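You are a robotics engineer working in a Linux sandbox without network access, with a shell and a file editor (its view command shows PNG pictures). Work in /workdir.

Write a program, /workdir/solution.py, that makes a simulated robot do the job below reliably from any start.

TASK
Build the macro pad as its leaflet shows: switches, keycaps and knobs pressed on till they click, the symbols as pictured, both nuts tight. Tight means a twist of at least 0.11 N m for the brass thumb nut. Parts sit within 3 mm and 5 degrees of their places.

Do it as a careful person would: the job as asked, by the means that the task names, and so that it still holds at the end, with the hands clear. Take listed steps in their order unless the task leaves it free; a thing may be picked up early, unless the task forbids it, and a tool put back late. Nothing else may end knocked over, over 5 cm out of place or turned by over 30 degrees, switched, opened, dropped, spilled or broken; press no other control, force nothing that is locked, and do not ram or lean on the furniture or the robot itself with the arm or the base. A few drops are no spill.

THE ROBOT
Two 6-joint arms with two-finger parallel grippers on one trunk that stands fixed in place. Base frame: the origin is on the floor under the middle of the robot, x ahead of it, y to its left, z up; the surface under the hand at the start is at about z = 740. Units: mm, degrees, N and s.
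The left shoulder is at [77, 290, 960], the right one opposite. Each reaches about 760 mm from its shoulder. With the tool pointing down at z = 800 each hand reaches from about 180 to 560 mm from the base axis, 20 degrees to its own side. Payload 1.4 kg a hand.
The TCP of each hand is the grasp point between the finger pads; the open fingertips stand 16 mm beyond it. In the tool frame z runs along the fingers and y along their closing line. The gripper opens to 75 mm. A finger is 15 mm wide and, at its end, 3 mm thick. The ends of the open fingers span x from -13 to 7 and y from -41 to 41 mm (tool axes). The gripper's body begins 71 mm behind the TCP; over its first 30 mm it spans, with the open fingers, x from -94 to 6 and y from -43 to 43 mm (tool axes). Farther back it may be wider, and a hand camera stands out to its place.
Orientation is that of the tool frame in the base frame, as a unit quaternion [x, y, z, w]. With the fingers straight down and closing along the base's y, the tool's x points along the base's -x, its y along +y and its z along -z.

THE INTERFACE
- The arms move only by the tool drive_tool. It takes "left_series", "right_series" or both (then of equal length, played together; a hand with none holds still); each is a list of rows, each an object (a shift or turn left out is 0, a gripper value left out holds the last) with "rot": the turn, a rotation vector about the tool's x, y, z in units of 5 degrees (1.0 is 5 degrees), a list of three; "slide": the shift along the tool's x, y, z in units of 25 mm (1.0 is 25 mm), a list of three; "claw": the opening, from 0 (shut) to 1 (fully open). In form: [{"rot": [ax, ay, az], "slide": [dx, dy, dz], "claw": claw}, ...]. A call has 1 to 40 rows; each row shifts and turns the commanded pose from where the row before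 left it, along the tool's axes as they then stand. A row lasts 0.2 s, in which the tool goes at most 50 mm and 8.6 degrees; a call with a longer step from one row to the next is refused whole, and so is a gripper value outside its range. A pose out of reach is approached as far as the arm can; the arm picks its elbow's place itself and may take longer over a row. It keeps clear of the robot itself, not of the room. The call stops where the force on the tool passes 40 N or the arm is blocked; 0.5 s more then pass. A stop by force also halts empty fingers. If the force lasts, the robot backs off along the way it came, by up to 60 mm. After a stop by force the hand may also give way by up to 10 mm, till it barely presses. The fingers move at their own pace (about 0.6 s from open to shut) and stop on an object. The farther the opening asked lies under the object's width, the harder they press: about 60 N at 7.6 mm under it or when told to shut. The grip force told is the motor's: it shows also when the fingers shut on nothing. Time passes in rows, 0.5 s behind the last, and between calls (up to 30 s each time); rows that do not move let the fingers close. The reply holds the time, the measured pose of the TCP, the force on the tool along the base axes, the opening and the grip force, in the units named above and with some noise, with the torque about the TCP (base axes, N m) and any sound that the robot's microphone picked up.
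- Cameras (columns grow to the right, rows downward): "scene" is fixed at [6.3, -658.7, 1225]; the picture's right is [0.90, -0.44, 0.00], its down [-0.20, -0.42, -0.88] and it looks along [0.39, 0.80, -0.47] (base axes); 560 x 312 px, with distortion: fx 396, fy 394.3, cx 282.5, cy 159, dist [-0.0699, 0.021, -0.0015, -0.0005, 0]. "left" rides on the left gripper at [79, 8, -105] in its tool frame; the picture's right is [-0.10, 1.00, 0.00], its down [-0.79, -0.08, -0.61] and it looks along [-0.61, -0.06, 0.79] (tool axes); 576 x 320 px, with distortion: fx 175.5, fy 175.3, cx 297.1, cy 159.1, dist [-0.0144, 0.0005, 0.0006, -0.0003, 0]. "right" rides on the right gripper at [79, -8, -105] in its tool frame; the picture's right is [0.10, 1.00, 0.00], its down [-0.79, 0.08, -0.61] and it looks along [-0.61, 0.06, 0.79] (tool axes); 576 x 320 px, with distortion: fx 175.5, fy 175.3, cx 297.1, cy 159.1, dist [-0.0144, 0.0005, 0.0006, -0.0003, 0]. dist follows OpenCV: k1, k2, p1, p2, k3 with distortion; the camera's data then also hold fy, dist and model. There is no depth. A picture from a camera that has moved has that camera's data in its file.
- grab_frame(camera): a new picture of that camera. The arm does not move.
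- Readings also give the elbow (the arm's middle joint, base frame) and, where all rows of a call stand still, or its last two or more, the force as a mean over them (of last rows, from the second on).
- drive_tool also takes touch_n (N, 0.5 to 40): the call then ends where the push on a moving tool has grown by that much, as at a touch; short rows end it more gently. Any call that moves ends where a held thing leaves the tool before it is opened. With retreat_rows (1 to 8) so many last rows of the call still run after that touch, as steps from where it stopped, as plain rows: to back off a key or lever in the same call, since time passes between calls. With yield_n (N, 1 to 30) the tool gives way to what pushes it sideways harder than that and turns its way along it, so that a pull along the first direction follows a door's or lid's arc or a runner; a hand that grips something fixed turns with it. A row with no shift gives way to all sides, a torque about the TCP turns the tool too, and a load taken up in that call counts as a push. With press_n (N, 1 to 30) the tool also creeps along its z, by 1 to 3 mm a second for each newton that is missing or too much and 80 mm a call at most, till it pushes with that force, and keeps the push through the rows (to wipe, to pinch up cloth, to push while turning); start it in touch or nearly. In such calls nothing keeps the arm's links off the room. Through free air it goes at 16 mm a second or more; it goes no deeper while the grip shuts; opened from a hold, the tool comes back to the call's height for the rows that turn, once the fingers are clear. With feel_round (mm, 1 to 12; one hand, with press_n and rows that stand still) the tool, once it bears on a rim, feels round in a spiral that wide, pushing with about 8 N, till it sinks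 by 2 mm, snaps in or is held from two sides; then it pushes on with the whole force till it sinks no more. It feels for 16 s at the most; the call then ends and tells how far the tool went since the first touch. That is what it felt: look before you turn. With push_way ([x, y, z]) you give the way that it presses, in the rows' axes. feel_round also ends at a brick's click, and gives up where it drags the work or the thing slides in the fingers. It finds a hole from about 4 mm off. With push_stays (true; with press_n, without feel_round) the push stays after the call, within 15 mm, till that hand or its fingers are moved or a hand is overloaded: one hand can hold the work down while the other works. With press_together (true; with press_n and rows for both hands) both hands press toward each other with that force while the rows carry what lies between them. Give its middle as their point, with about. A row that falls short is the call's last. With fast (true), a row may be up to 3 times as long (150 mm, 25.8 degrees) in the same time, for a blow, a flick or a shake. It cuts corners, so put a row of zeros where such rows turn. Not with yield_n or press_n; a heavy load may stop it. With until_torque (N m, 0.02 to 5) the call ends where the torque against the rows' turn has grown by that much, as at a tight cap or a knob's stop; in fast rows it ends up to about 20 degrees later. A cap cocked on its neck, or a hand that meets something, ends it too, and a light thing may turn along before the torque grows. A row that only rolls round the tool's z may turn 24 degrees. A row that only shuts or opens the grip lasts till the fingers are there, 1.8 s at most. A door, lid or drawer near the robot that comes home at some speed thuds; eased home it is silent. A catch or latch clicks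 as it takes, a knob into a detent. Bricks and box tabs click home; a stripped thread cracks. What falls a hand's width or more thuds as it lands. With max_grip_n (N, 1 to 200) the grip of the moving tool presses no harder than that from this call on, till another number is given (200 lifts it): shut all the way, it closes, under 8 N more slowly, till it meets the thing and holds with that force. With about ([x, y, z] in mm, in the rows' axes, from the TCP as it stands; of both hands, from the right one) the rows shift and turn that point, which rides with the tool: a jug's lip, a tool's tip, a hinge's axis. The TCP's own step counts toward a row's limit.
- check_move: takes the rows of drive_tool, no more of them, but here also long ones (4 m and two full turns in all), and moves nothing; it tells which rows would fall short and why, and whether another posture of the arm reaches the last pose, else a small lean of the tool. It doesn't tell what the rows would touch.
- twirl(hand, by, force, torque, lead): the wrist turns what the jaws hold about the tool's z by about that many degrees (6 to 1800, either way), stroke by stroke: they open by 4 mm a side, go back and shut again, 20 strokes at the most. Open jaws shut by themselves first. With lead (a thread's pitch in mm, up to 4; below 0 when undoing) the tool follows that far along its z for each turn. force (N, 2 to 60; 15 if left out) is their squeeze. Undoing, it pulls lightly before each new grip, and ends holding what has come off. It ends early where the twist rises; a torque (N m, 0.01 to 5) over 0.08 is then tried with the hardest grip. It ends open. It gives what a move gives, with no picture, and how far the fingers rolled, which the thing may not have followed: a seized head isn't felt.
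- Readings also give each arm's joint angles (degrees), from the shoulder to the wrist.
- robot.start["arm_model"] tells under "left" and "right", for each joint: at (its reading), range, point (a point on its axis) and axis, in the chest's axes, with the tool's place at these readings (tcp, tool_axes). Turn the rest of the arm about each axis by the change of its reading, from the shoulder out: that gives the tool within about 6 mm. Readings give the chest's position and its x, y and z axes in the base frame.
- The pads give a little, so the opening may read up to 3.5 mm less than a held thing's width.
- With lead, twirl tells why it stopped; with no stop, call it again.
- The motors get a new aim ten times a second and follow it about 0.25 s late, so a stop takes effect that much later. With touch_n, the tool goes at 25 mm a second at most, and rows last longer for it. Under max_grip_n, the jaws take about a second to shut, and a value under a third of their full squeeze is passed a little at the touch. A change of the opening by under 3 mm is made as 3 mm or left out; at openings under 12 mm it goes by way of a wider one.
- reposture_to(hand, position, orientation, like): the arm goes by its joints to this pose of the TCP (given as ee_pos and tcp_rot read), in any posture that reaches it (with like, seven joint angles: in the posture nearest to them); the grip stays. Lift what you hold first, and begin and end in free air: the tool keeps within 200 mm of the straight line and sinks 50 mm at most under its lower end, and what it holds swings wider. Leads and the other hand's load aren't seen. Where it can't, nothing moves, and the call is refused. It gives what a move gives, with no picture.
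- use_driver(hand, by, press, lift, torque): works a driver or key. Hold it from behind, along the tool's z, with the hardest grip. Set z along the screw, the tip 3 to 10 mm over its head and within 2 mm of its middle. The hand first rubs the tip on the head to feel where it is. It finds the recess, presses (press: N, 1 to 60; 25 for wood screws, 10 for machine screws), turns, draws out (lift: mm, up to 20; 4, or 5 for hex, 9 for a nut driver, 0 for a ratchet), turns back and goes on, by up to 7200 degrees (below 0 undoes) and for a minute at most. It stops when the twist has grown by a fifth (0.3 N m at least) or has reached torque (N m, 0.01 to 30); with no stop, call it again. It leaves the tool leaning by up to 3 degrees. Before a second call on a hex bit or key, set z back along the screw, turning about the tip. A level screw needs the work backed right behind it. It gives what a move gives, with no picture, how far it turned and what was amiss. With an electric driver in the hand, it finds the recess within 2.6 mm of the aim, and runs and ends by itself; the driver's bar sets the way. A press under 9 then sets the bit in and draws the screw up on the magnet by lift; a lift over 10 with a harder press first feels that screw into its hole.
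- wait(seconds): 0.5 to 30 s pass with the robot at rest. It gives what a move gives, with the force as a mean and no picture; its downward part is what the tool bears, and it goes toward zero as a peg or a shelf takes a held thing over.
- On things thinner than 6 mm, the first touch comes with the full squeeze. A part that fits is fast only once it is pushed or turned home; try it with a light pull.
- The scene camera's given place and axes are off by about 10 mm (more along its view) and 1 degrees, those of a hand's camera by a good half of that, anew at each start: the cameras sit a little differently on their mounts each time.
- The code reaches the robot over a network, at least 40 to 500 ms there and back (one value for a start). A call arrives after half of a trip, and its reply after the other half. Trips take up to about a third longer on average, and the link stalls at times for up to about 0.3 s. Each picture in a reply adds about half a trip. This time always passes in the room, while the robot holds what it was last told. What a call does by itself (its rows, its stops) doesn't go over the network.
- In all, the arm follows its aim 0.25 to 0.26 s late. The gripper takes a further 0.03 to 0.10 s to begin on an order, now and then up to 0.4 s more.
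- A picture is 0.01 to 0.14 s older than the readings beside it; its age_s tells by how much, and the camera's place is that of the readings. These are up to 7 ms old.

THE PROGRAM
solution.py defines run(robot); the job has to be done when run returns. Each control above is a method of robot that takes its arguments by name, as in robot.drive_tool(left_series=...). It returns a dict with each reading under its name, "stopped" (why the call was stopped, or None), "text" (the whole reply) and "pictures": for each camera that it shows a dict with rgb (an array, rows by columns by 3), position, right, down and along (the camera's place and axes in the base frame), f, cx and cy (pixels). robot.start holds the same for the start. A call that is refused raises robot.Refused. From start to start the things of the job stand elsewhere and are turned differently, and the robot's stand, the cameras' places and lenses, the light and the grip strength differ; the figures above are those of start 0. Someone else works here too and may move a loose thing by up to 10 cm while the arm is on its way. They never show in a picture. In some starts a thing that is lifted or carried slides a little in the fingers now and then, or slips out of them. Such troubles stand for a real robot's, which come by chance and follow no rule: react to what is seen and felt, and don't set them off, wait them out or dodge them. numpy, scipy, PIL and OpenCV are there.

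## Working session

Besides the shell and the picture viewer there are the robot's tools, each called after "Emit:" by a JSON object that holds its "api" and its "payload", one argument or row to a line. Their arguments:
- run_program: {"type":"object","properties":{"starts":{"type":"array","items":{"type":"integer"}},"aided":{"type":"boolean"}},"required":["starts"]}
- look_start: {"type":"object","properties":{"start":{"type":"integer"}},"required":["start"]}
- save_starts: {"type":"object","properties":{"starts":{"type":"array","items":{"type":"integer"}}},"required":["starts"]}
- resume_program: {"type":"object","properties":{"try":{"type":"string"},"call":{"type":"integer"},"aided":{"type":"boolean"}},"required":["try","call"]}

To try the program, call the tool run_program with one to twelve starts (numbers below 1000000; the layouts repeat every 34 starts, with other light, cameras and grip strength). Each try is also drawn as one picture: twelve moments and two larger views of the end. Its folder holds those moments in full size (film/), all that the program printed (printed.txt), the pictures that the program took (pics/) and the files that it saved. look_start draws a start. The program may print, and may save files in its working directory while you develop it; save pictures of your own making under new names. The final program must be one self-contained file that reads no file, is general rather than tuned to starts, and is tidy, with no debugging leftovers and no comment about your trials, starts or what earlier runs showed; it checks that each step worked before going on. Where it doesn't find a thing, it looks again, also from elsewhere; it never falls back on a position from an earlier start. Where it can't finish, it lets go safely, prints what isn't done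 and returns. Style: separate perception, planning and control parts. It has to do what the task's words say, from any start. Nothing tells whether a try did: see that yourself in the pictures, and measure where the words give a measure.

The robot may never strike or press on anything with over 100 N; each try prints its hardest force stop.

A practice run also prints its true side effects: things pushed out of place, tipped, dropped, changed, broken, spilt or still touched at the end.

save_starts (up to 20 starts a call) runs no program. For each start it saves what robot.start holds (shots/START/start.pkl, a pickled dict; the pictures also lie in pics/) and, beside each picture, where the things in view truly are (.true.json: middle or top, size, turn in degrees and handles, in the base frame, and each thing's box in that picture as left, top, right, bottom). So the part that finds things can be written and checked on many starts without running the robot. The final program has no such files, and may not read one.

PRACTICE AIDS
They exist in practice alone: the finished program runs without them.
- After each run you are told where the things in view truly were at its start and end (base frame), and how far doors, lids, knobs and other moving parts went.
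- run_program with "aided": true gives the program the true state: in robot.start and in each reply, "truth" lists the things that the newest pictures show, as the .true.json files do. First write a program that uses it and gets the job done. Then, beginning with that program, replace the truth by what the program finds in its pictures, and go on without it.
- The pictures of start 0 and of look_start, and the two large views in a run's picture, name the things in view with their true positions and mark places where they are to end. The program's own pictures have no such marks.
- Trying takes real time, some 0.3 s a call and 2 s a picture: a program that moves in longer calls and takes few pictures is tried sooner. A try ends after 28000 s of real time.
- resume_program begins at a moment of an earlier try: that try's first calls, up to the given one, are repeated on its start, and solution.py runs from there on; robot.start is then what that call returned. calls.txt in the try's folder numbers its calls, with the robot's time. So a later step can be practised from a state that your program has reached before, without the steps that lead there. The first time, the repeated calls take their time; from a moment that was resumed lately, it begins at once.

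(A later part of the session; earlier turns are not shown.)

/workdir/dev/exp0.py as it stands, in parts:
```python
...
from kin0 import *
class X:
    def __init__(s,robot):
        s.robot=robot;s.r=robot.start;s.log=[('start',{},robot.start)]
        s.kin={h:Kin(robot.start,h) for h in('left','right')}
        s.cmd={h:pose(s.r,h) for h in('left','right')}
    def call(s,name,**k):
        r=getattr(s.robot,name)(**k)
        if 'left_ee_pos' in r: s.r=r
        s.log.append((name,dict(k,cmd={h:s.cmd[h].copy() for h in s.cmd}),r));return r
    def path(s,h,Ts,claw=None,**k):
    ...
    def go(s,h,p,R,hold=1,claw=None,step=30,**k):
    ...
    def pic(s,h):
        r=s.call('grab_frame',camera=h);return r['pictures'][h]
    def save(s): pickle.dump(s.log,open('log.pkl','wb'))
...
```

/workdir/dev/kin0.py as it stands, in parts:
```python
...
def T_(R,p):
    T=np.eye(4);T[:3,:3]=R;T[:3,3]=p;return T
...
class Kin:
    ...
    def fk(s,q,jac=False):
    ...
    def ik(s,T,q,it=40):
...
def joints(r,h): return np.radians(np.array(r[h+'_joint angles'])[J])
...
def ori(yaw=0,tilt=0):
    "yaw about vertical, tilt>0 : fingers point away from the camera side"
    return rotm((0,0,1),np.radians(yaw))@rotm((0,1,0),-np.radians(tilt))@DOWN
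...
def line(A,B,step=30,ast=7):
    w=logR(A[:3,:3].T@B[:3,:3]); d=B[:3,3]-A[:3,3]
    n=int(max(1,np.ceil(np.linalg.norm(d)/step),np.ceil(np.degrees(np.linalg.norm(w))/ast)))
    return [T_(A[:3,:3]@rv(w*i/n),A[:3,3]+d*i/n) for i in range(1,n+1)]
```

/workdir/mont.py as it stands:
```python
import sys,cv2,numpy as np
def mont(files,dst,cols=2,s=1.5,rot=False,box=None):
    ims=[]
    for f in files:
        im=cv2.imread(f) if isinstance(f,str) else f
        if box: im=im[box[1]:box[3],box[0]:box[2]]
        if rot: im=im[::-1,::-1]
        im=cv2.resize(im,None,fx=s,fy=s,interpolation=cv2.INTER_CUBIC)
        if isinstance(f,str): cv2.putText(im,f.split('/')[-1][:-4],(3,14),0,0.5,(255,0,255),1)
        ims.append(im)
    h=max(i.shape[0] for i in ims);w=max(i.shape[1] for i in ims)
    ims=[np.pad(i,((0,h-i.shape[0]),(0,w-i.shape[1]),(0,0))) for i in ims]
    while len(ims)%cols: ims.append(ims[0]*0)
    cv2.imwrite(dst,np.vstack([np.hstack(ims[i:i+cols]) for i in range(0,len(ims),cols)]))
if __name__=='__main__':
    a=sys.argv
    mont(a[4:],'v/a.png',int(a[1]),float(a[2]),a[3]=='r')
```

View /workdir/v/a.png

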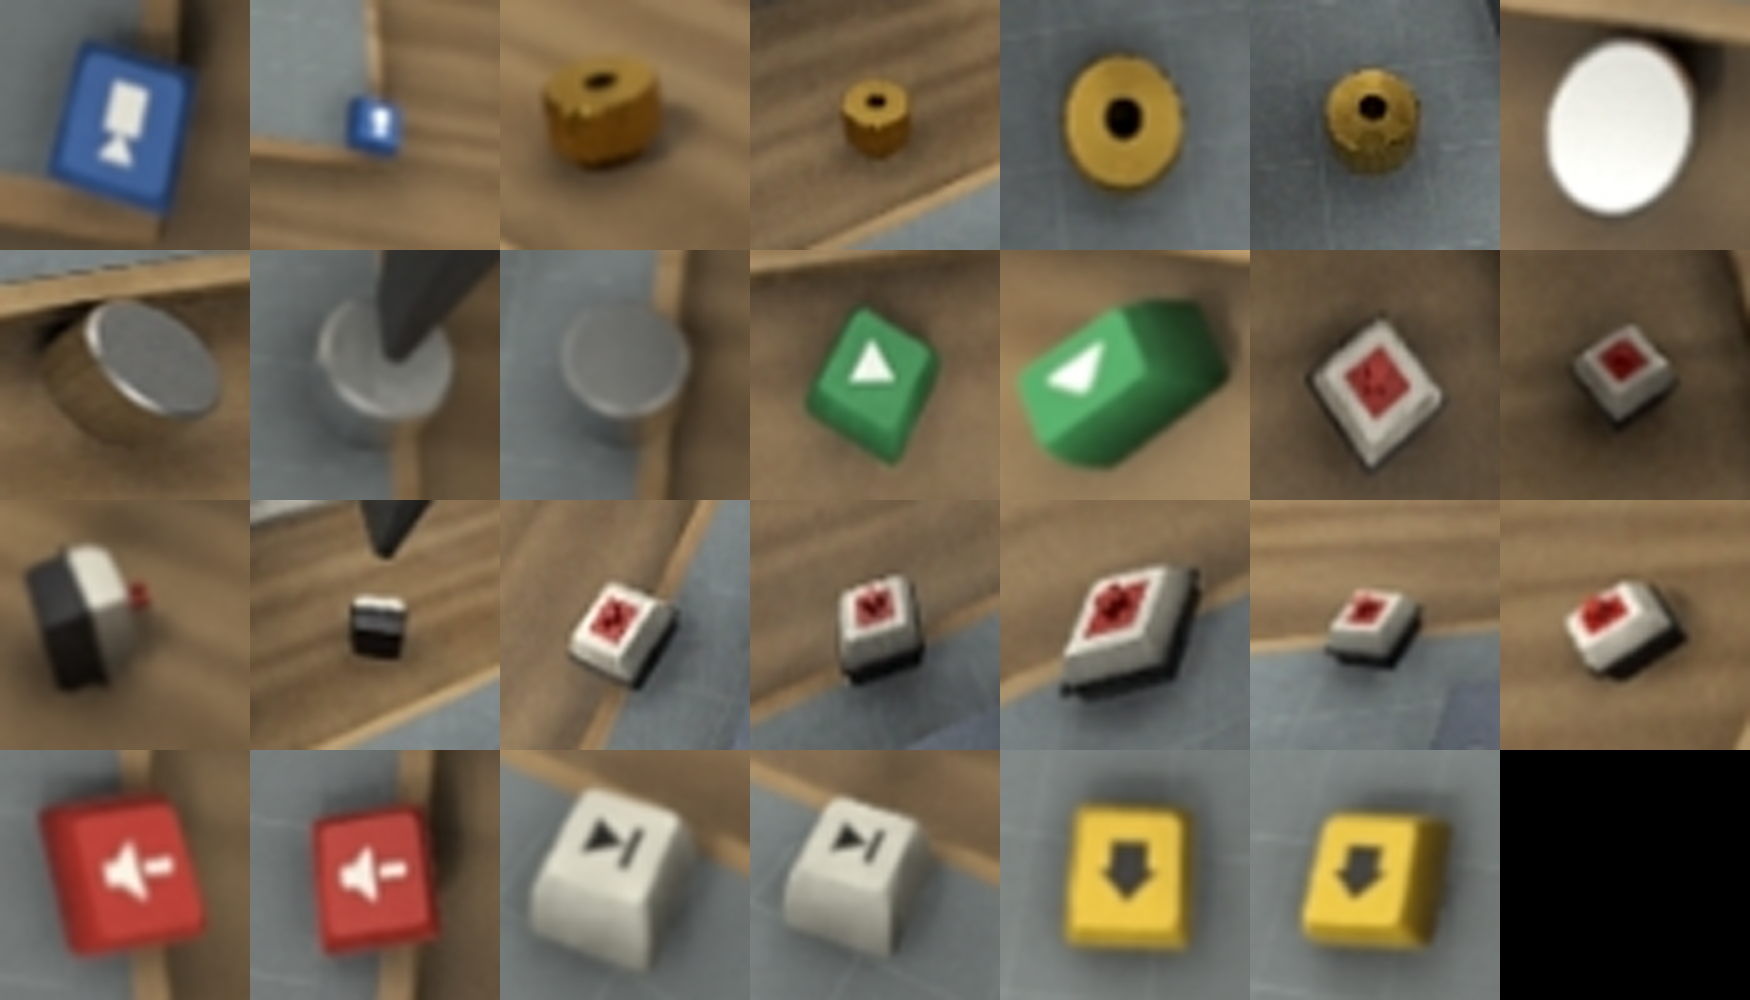

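```bash
mkdir -p /workdir/src; cd /workdir/src; cat > a_geometry.py <<'E'
import cv2
import numpy as np
from scipy.spatial.transform import Rotation

# =============================================================================
# Geometry
# =============================================================================
UP = np.array([0.0, 0.0, 1.0])
HANDS = ("left", "right")


def unit(v):
    v = np.asarray(v, float)
    return v / np.maximum(np.linalg.norm(v, axis=-1, keepdims=True), 1e-12)


def turn(axis, angle):
    """Rotation matrix about a unit axis, angle in radians."""
    x, y, z = axis
    c, s = np.cos(angle), np.sin(angle)
    k = 1 - c
    return np.array([[c + x * x * k, x * y * k - z * s, x * z * k + y * s],
                     [y * x * k + z * s, c + y * y * k, y * z * k - x * s],
                     [z * x * k - y * s, z * y * k + x * s, c + z * z * k]])


def exp_rot(w):
    return cv2.Rodrigues(np.asarray(w, float))[0]


def log_rot(R):
    w = 0.5 * np.array([R[2, 1] - R[1, 2], R[0, 2] - R[2, 0], R[1, 0] - R[0, 1]])
    s, c = np.linalg.norm(w), 0.5 * (np.trace(R) - 1)
    if c < -0.99:
        return Rotation.from_matrix(R).as_rotvec()
    return w * (np.arctan2(s, c) / s) if s > 1e-12 else w


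def rot_x(deg):
    return turn((1, 0, 0), np.radians(deg))


def rot_y(deg):
    return turn((0, 1, 0), np.radians(deg))


def rot_z(deg):
    return turn((0, 0, 1), np.radians(deg))


def pose(R=np.eye(3), p=(0, 0, 0)):
    T = np.eye(4)
    T[:3, :3], T[:3, 3] = R, p
    return T


def inverse(T):
    return pose(T[:3, :3].T, -T[:3, :3].T @ T[:3, 3])


def apply(T, points):
    return np.asarray(points, float) @ T[:3, :3].T + T[:3, 3]


def shifted(T, d):
    return pose(T[:3, :3], T[:3, 3] + d)


def raised(T, height):
    return shifted(T, height * UP)


def nudged(T, x):
    """T shifted by x[:3] and turned about its own origin by x[3:], both in the outer axes."""
    return pose(exp_rot(x[3:6]) @ T[:3, :3], T[:3, 3] + x[:3])


def difference(A, B):
    """The nudge that takes pose A to pose B."""
    return np.r_[B[:3, 3] - A[:3, 3], log_rot(B[:3, :3] @ A[:3, :3].T)]


def yaw_of(T):
    return np.degrees(np.arctan2(T[1, 0], T[0, 0]))


def tilt_of(T):
    """Angle between the z axis of T and the vertical, in degrees."""
    return np.degrees(np.arccos(np.clip(T[2, 2], -1, 1)))


def wrap(deg, period=360):
    return (deg + period / 2) % period - period / 2


def tool_down(yaw=0.0, lean=0.0):
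    """Tool axes pointing down; a positive lean lowers the camera's side of the hand."""
    return rot_z(yaw) @ rot_y(-lean) @ np.diag([-1.0, 1.0, -1.0])


class Kinematics:
    """One arm's six joints, from the model that the robot gives at the start."""
    JOINTS = [0, 1, 3, 4, 5, 6]

    def __init__(self, start, hand):
        model = start["arm_model"][hand]
        chest = pose(np.array(start["chest axes"], float).T, start["chest position"])
        self.zero = np.radians(model["at"])[self.JOINTS]
        self.low, self.high = np.radians(model["range"])[self.JOINTS].T
        self.points = apply(chest, np.array(model["point"])[self.JOINTS])
        self.axes = unit(np.array(model["axis"])[self.JOINTS] @ chest[:3, :3].T)
        axes = Rotation.from_matrix(chest[:3, :3] @ np.array(model["tool_axes"]).T).as_matrix()
        self.tool = pose(axes, apply(chest, model["tcp"]))

    def chain(self, q):
        """Tool pose, and the axis and a point of every joint."""
        R, p, axes, points = np.eye(3), np.zeros(3), [], []
        for axis, point, angle in zip(self.axes, self.points, q - self.zero):
            axes.append(R @ axis)
            points.append(R @ point + p)
            R = R @ turn(axis, angle)
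            p = points[-1] - R @ point
        return pose(R, p) @ self.tool, np.array(axes), np.array(points)

    def forward(self, q):
        return self.chain(q)[0]

    def jacobian(self, q):
        T, a, points = self.chain(q)
        r = T[:3, 3] - points
        swing = a[:, [1, 2, 0]] * r[:, [2, 0, 1]] - a[:, [2, 0, 1]] * r[:, [1, 2, 0]]
        return T, np.vstack([swing.T, a.T])

    def solve(self, T, q, steps=25):
        """Joint angles near q that give the tool pose T, and what is left of the error."""
        weight = np.array([1, 1, 1, 200, 200, 200.0])
        for _ in range(steps):
            now, J = self.jacobian(q)
            error = weight * difference(now, T)
            if np.abs(error).max() < 0.01:
                break
            J = J * weight[:, None]
            step = np.linalg.solve(J.T @ J + 16 * np.eye(6), J.T @ error)
            q = np.clip(q + step * min(1, 0.5 / np.abs(step).max()), self.low, self.high)
        return q, np.abs(error).max()
E
cd /workdir; cat > solution.py <<'E'
import sys; sys.path.insert(0,'/workdir/dev')
from exp0 import *
def run(robot):
    x=X(robot)
    tr={t['name']:t for t in robot.start['truth']}
    bx,by,_=np.array(tr['wooden top frame']['centre'])+[60,0,0]
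    rng=np.random.default_rng(int(bx+by))
    x.go('left',[280,380,950],ori()); x.go('right',[280,-380,950],ori())
    for h,sg in (('right',-1),('left',1)):
        n=0
        for i in range(200):
            p=np.array([bx+rng.uniform(-80,110),by+sg*rng.uniform(-40,230),rng.uniform(835,880)])
            R=ori(-sg*rng.uniform(-70,100),rng.uniform(-15,25))
            q=joints(x.r,h);ok=True
            for U in line(x.cmd[h],T_(R,p)):
                q,e=x.kin[h].ik(U,q)
                ok&=e<.5 and q[2]>np.radians(38) and (q>x.kin[h].lim[:,0]+.05).all() and (q<x.kin[h].lim[:,1]-.05).all()
            if not ok: continue
            x.go(h,p,R); x.pic(h); n+=1
            if n%6==0:
                # single-joint staircase
                j=(n//6-1)%6
                q,_=x.kin[h].ik(x.cmd[h],joints(x.r,h))
                for d in [.5]*6+[-.5]*10:
                    q[j]+=np.radians(d); x.path(h,[x.kin[h].fk(q)]*2)
                    if j>=3 : x.pic(h)
            if n>=36: break
        x.go(h,[280,sg*380,950],ori())
    x.go('left',[330,40,900],ori())
    for p,yaw,t in [([330,-70,960],90,50),([400,-50,930],80,45),([440,0,950],50,40)]:
        x.go('right',[330,-200,950],ori(60,30))
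        x.go('right',p,ori(yaw,t)); x.pic('right')
    x.save()
E
sed -i 's/^        print(h,.go.,np.round/        if VERB: print(h,"go",np.round/' dev/exp0.py; sed -i 's/^class X:/VERB=False\nclass X:/' dev/exp0.py
```

```text
(no output)
```

Emit:
{"api": "run_program", "payload": {
  "starts": [0,3],
  "aided": true
}}

```text
start 0: the program ran to its end; ended at 447 s after 446 calls; force stops 0; side effects: none; picture: runs/007_start0/film.png
truly, at the start (base frame, mm): wooden top frame middle [365.0, 30.0, 765.0], turned -90.0 degrees; key switch middle [409.0, 356.0, 748.0], turned 29.0 degrees; key switch middle [577.0, -19.0, 748.0], turned -131.0 degrees; key switch middle [542.0, 119.0, 760.0], turned -9.0 degrees; key switch middle [537.0, 192.0, 760.0], turned -103.0 degrees; key switch middle [522.0, 368.0, 748.0], turned 133.0 degrees; brass thumb nut middle [575.0, 39.0, 747.0], turned 72.0 degrees; brass thumb nut middle [441.0, 193.0, 759.0], turned 86.0 degrees; white keycap middle [528.0, -151.0, 758.0], turned 97.0 degrees; green keycap middle [287.0, 131.0, 746.0], turned -126.0 degrees; red keycap middle [413.0, -262.0, 758.0], turned -76.0 degrees; blue keycap middle [319.0, -263.0, 758.0], turned 172.0 degrees; yellow keycap middle [415.0, -212.0, 758.0], turned 95.0 degrees; encoder knob middle [292.0, -8.0, 748.0], turned 4.0 degrees; encoder knob middle [474.0, -260.0, 760.0], turned -106.0 degrees; macro pad board middle [425.0, 30.0, 751.0], turned -90.0 degrees
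truly, at the end (base frame, mm): wooden top frame middle [365.0, 30.0, 765.0], turned -90.0 degrees; key switch middle [409.0, 356.0, 748.0], turned 29.0 degrees; key switch middle [577.0, -19.0, 748.0], turned -131.0 degrees; key switch middle [542.0, 119.0, 760.0], turned -9.0 degrees; key switch middle [537.0, 192.0, 760.0], turned -103.0 degrees; key switch middle [522.0, 368.0, 748.0], turned 133.0 degrees; brass thumb nut middle [575.0, 39.0, 747.0], turned 72.0 degrees; brass thumb nut middle [441.0, 193.0, 759.0], turned 86.0 degrees; white keycap middle [528.0, -151.0, 758.0], turned 97.0 degrees; green keycap middle [287.0, 131.0, 746.0], turned -126.0 degrees; red keycap middle [413.0, -262.0, 758.0], turned -76.0 degrees; blue keycap middle [319.0, -263.0, 758.0], turned 172.0 degrees; yellow keycap middle [415.0, -212.0, 758.0], turned 95.0 degrees; encoder knob middle [292.0, -8.0, 748.0], turned 4.0 degrees; encoder knob middle [474.0, -260.0, 760.0], turned -106.0 degrees; macro pad board middle [425.0, 30.0, 751.0], turned -90.0 degrees
!! ['right hand out of reach, approached as far as the arm can: row 6 (row 6: the arm would meet the other arm; short by 23.0 mm and 1.0 degrees)']

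start 3: the program ran to its end; ended at 433 s after 446 calls; force stops 0; side effects: none; picture: runs/007_start3/film.png
truly, at the start (base frame, mm): wooden top frame middle [415.0, 30.0, 765.0], turned -90.0 degrees; key switch middle [367.0, 190.0, 760.0], turned -59.0 degrees; key switch middle [319.0, 165.0, 748.0], turned 88.0 degrees; key switch middle [616.0, 208.0, 747.0], turned -78.0 degrees; key switch middle [385.0, 348.0, 748.0], turned 159.0 degrees; key switch middle [366.0, 49.0, 760.0], turned 173.0 degrees; brass thumb nut middle [628.0, 24.0, 747.0], turned -111.0 degrees; brass thumb nut middle [336.0, 0.0, 747.0], turned 164.0 degrees; white keycap middle [583.0, -91.0, 758.0], turned 48.0 degrees; green keycap middle [306.0, -96.0, 746.0], turned -90.0 degrees; red keycap middle [324.0, -281.0, 746.0], turned 7.0 degrees; blue keycap middle [589.0, -264.0, 758.0], turned 142.0 degrees; yellow keycap middle [531.0, -266.0, 758.0], turned -42.0 degrees; encoder knob middle [621.0, -17.0, 748.0], turned 13.0 degrees; encoder knob middle [356.0, -192.0, 760.0], turned -95.0 degrees; macro pad board middle [475.0, 30.0, 751.0], turned -90.0 degrees
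truly, at the end (base frame, mm): wooden top frame middle [415.0, 30.0, 765.0], turned -90.0 degrees; key switch middle [367.0, 190.0, 760.0], turned -59.0 degrees; key switch middle [319.0, 165.0, 748.0], turned 88.0 degrees; key switch middle [616.0, 208.0, 747.0], turned -78.0 degrees; key switch middle [385.0, 348.0, 748.0], turned 159.0 degrees; key switch middle [366.0, 49.0, 760.0], turned 173.0 degrees; brass thumb nut middle [628.0, 24.0, 747.0], turned -111.0 degrees; brass thumb nut middle [336.0, 0.0, 747.0], turned 164.0 degrees; white keycap middle [583.0, -91.0, 758.0], turned 48.0 degrees; green keycap middle [306.0, -96.0, 746.0], turned -90.0 degrees; red keycap middle [324.0, -281.0, 746.0], turned 7.0 degrees; blue keycap middle [589.0, -264.0, 758.0], turned 142.0 degrees; yellow keycap middle [531.0, -266.0, 758.0], turned -42.0 degrees; encoder knob middle [621.0, -17.0, 748.0], turned 13.0 degrees; encoder knob middle [356.0, -192.0, 760.0], turned -95.0 degrees; macro pad board middle [475.0, 30.0, 751.0], turned -90.0 degrees
!! ['right hand out of reach, approached as far as the arm can: row 6 (row 6: the arm would meet the other arm; short by 27.0 mm and 2.0 degrees)']
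```

```bash
ls /workdir/runs
```

```text
002_start1
004_start0
005_start0
006_start0
007_start0
007_start3
```

```bash
cd /workdir; ls -l --time-style=full-iso runs/007_start*/{solution.py,log.pkl}; python3 mont.py 2 1.65 r $(ls runs/007_start0/pics/*right.png | tail -3) $(ls runs/007_start3/pics/*right.png | tail -1)
```

```text
-rw-r--r-- 1 agent agent 98093085 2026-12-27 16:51:04.869199311 +0000 runs/007_start0/log.pkl
-rw-r--r-- 1 agent agent     1484 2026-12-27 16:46:32.138428882 +0000 runs/007_start0/solution.py
-rw-r--r-- 1 agent agent 98087749 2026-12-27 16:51:15.025198855 +0000 runs/007_start3/log.pkl
-rw-r--r-- 1 agent agent     1484 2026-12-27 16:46:32.585885981 +0000 runs/007_start3/solution.py
```

View /workdir/v/a.png

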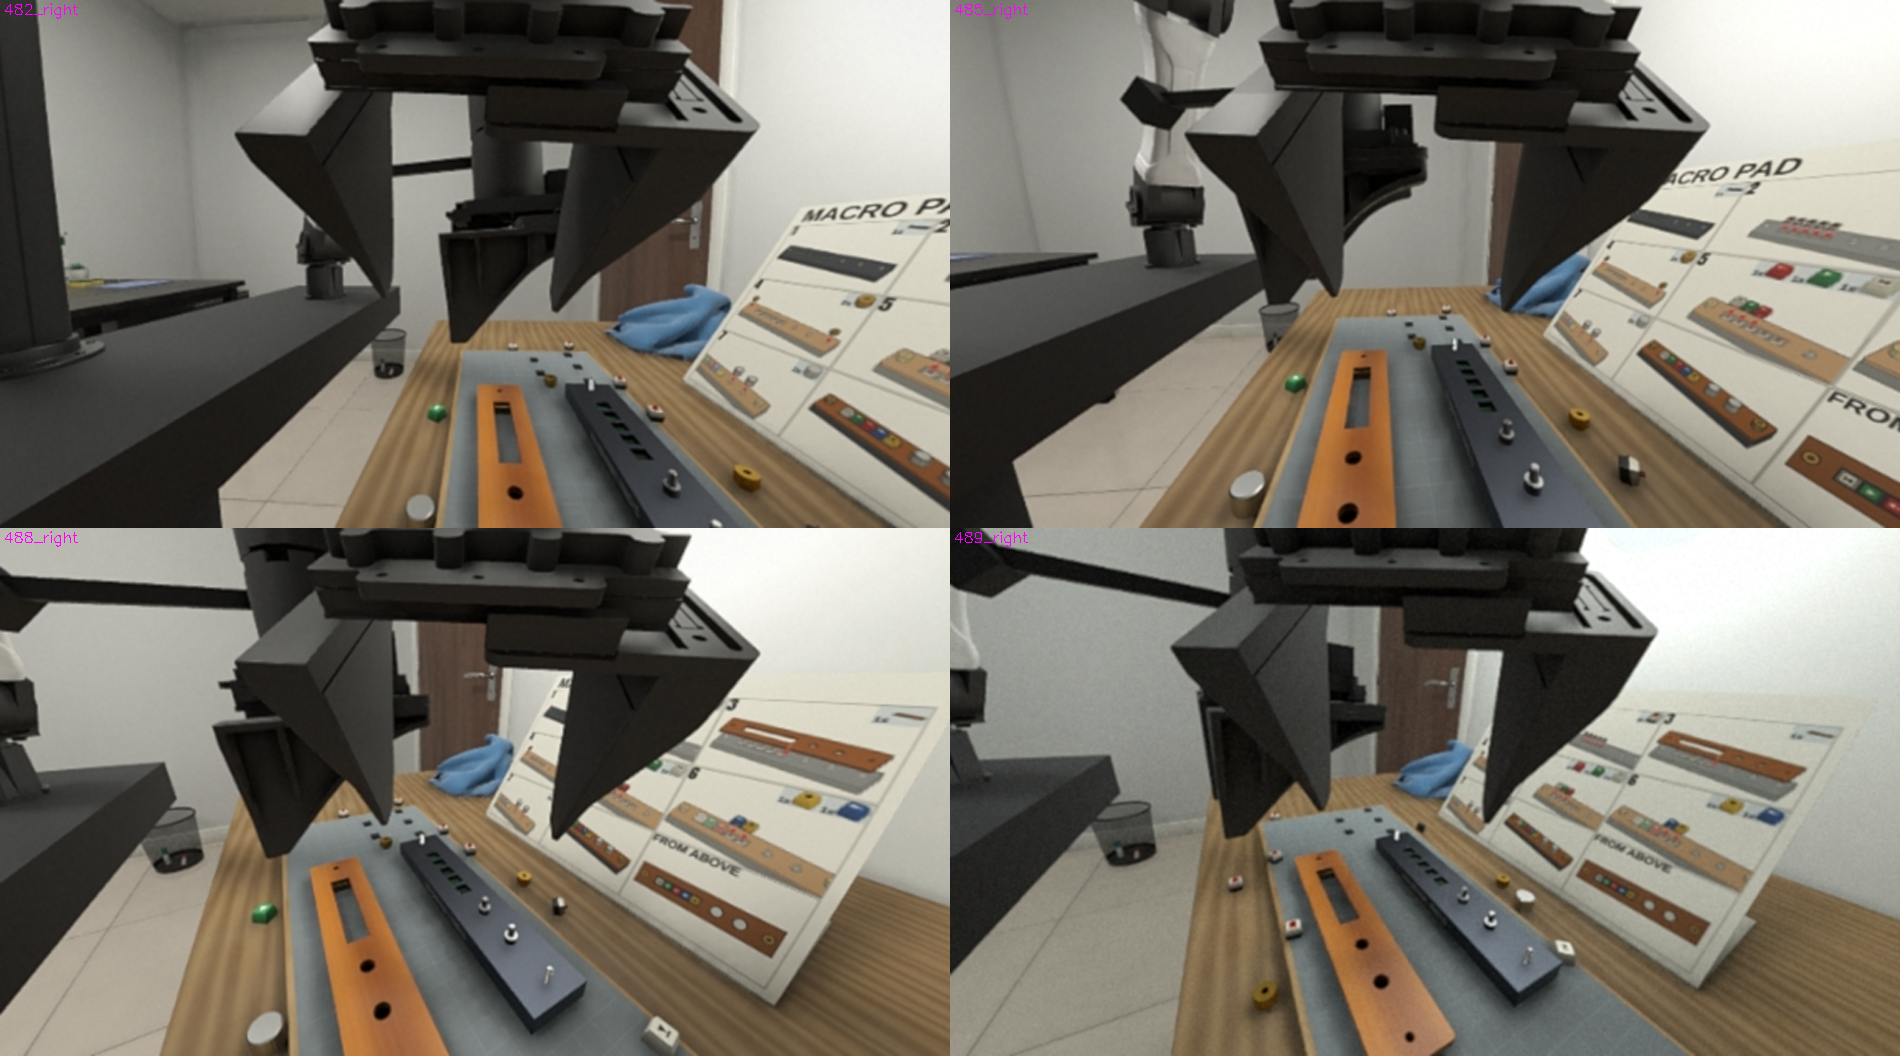

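```bash
cd /workdir; python3 - <<'E'
import cv2,numpy as np,pickle
L=pickle.load(open('runs/006_start0/log.pkl','rb'))
ps=[r for n,k,r in L if 'left' in r['pictures']]
print([r['left_opening'] for r in ps[-6:]])
ims=[]
for r in (ps[-10],ps[-3],ps[-1]):
    im=r['pictures']['left']['rgb'][120:250,170:440,::-1]
    im=(255*(im/255.)**.6).astype(np.uint8)
    im=cv2.resize(im,None,fx=5,fy=5,interpolation=cv2.INTER_CUBIC)
    for u in range(170,440,10): cv2.putText(im,str(u),((u-170)*5,10),0,.35,(255,0,255));cv2.line(im,((u-170)*5+2,10),((u-170)*5+2,18),(255,0,255))
    for v in range(130,250,10): cv2.putText(im,str(v),(0,(v-120)*5),0,.35,(255,0,255));cv2.line(im,(0,(v-120)*5+2),(30,(v-120)*5+2),(255,0,255))
    ims.append(im)
cv2.imwrite('v/a.png',np.vstack(ims))
E
```

```text
Traceback (most recent call last):
  File "<stdin>", line 4, in <module>
KeyError: 'left_opening'
```

View /workdir/v/a.png

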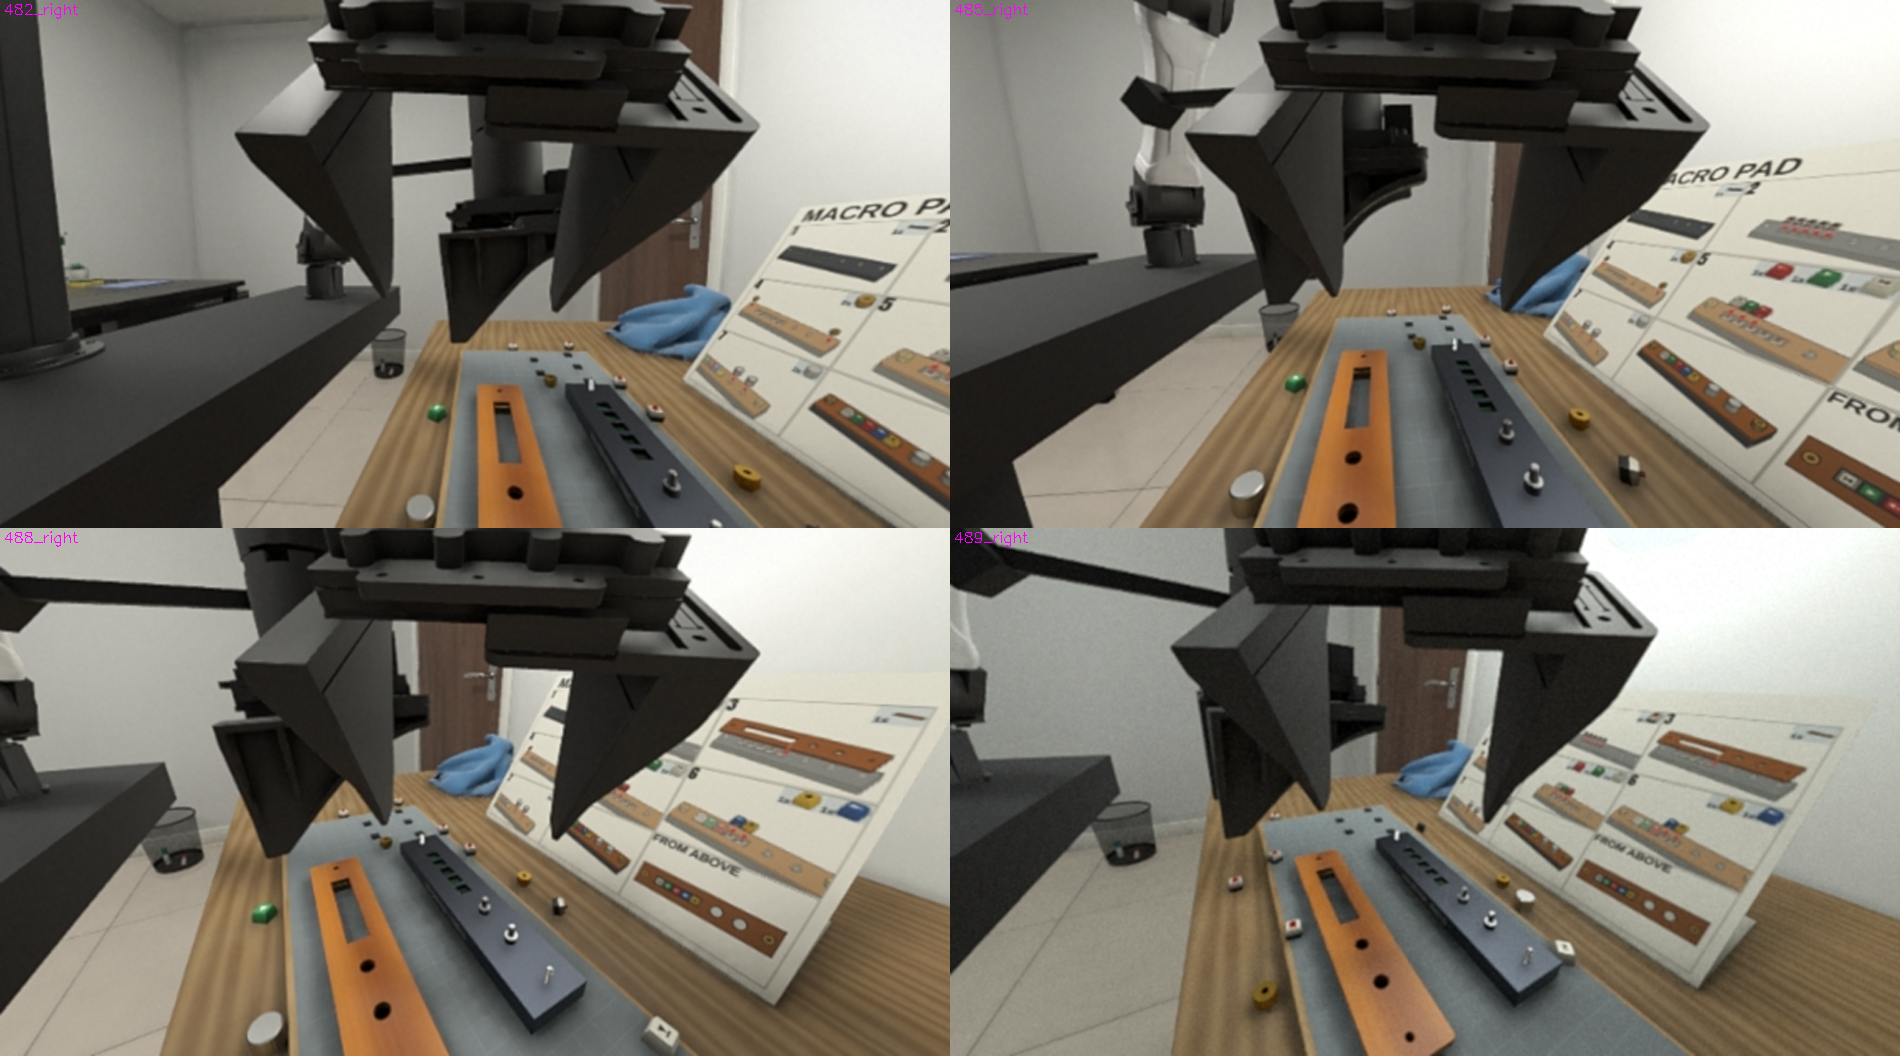

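```bash
cd /workdir; python3 - <<'E'
import cv2,numpy as np,pickle
L=pickle.load(open('runs/006_start0/log.pkl','rb'))
ps=[r for n,k,r in L if 'left' in r['pictures']]
print([r['left_opening'] for n,k,r in L if 'left_opening' in r][-6:], ps[-1].keys())
ims=[]
for r in (ps[-10],ps[-1]):
    im=r['pictures']['left']['rgb'][120:250,170:440,::-1]
    im=(255*(im/255.)**.6).astype(np.uint8)
    im=cv2.resize(im,None,fx=5,fy=5,interpolation=cv2.INTER_CUBIC)
    for u in range(170,440,10): cv2.putText(im,str(u),((u-170)*5,10),0,.35,(255,0,255));cv2.line(im,((u-170)*5+2,10),((u-170)*5+2,18),(255,0,255))
    for v in range(130,250,10): cv2.putText(im,str(v),(0,(v-120)*5),0,.35,(255,0,255));cv2.line(im,(0,(v-120)*5+2),(30,(v-120)*5+2),(255,0,255))
    ims.append(im)
cv2.imwrite('v/a.png',np.vstack(ims))
E
```

```text
[75.0, 45.0, 30.1, 19.0, 8.0, 0.0] dict_keys(['stopped', 'text', 'taken', 'pictures'])
```

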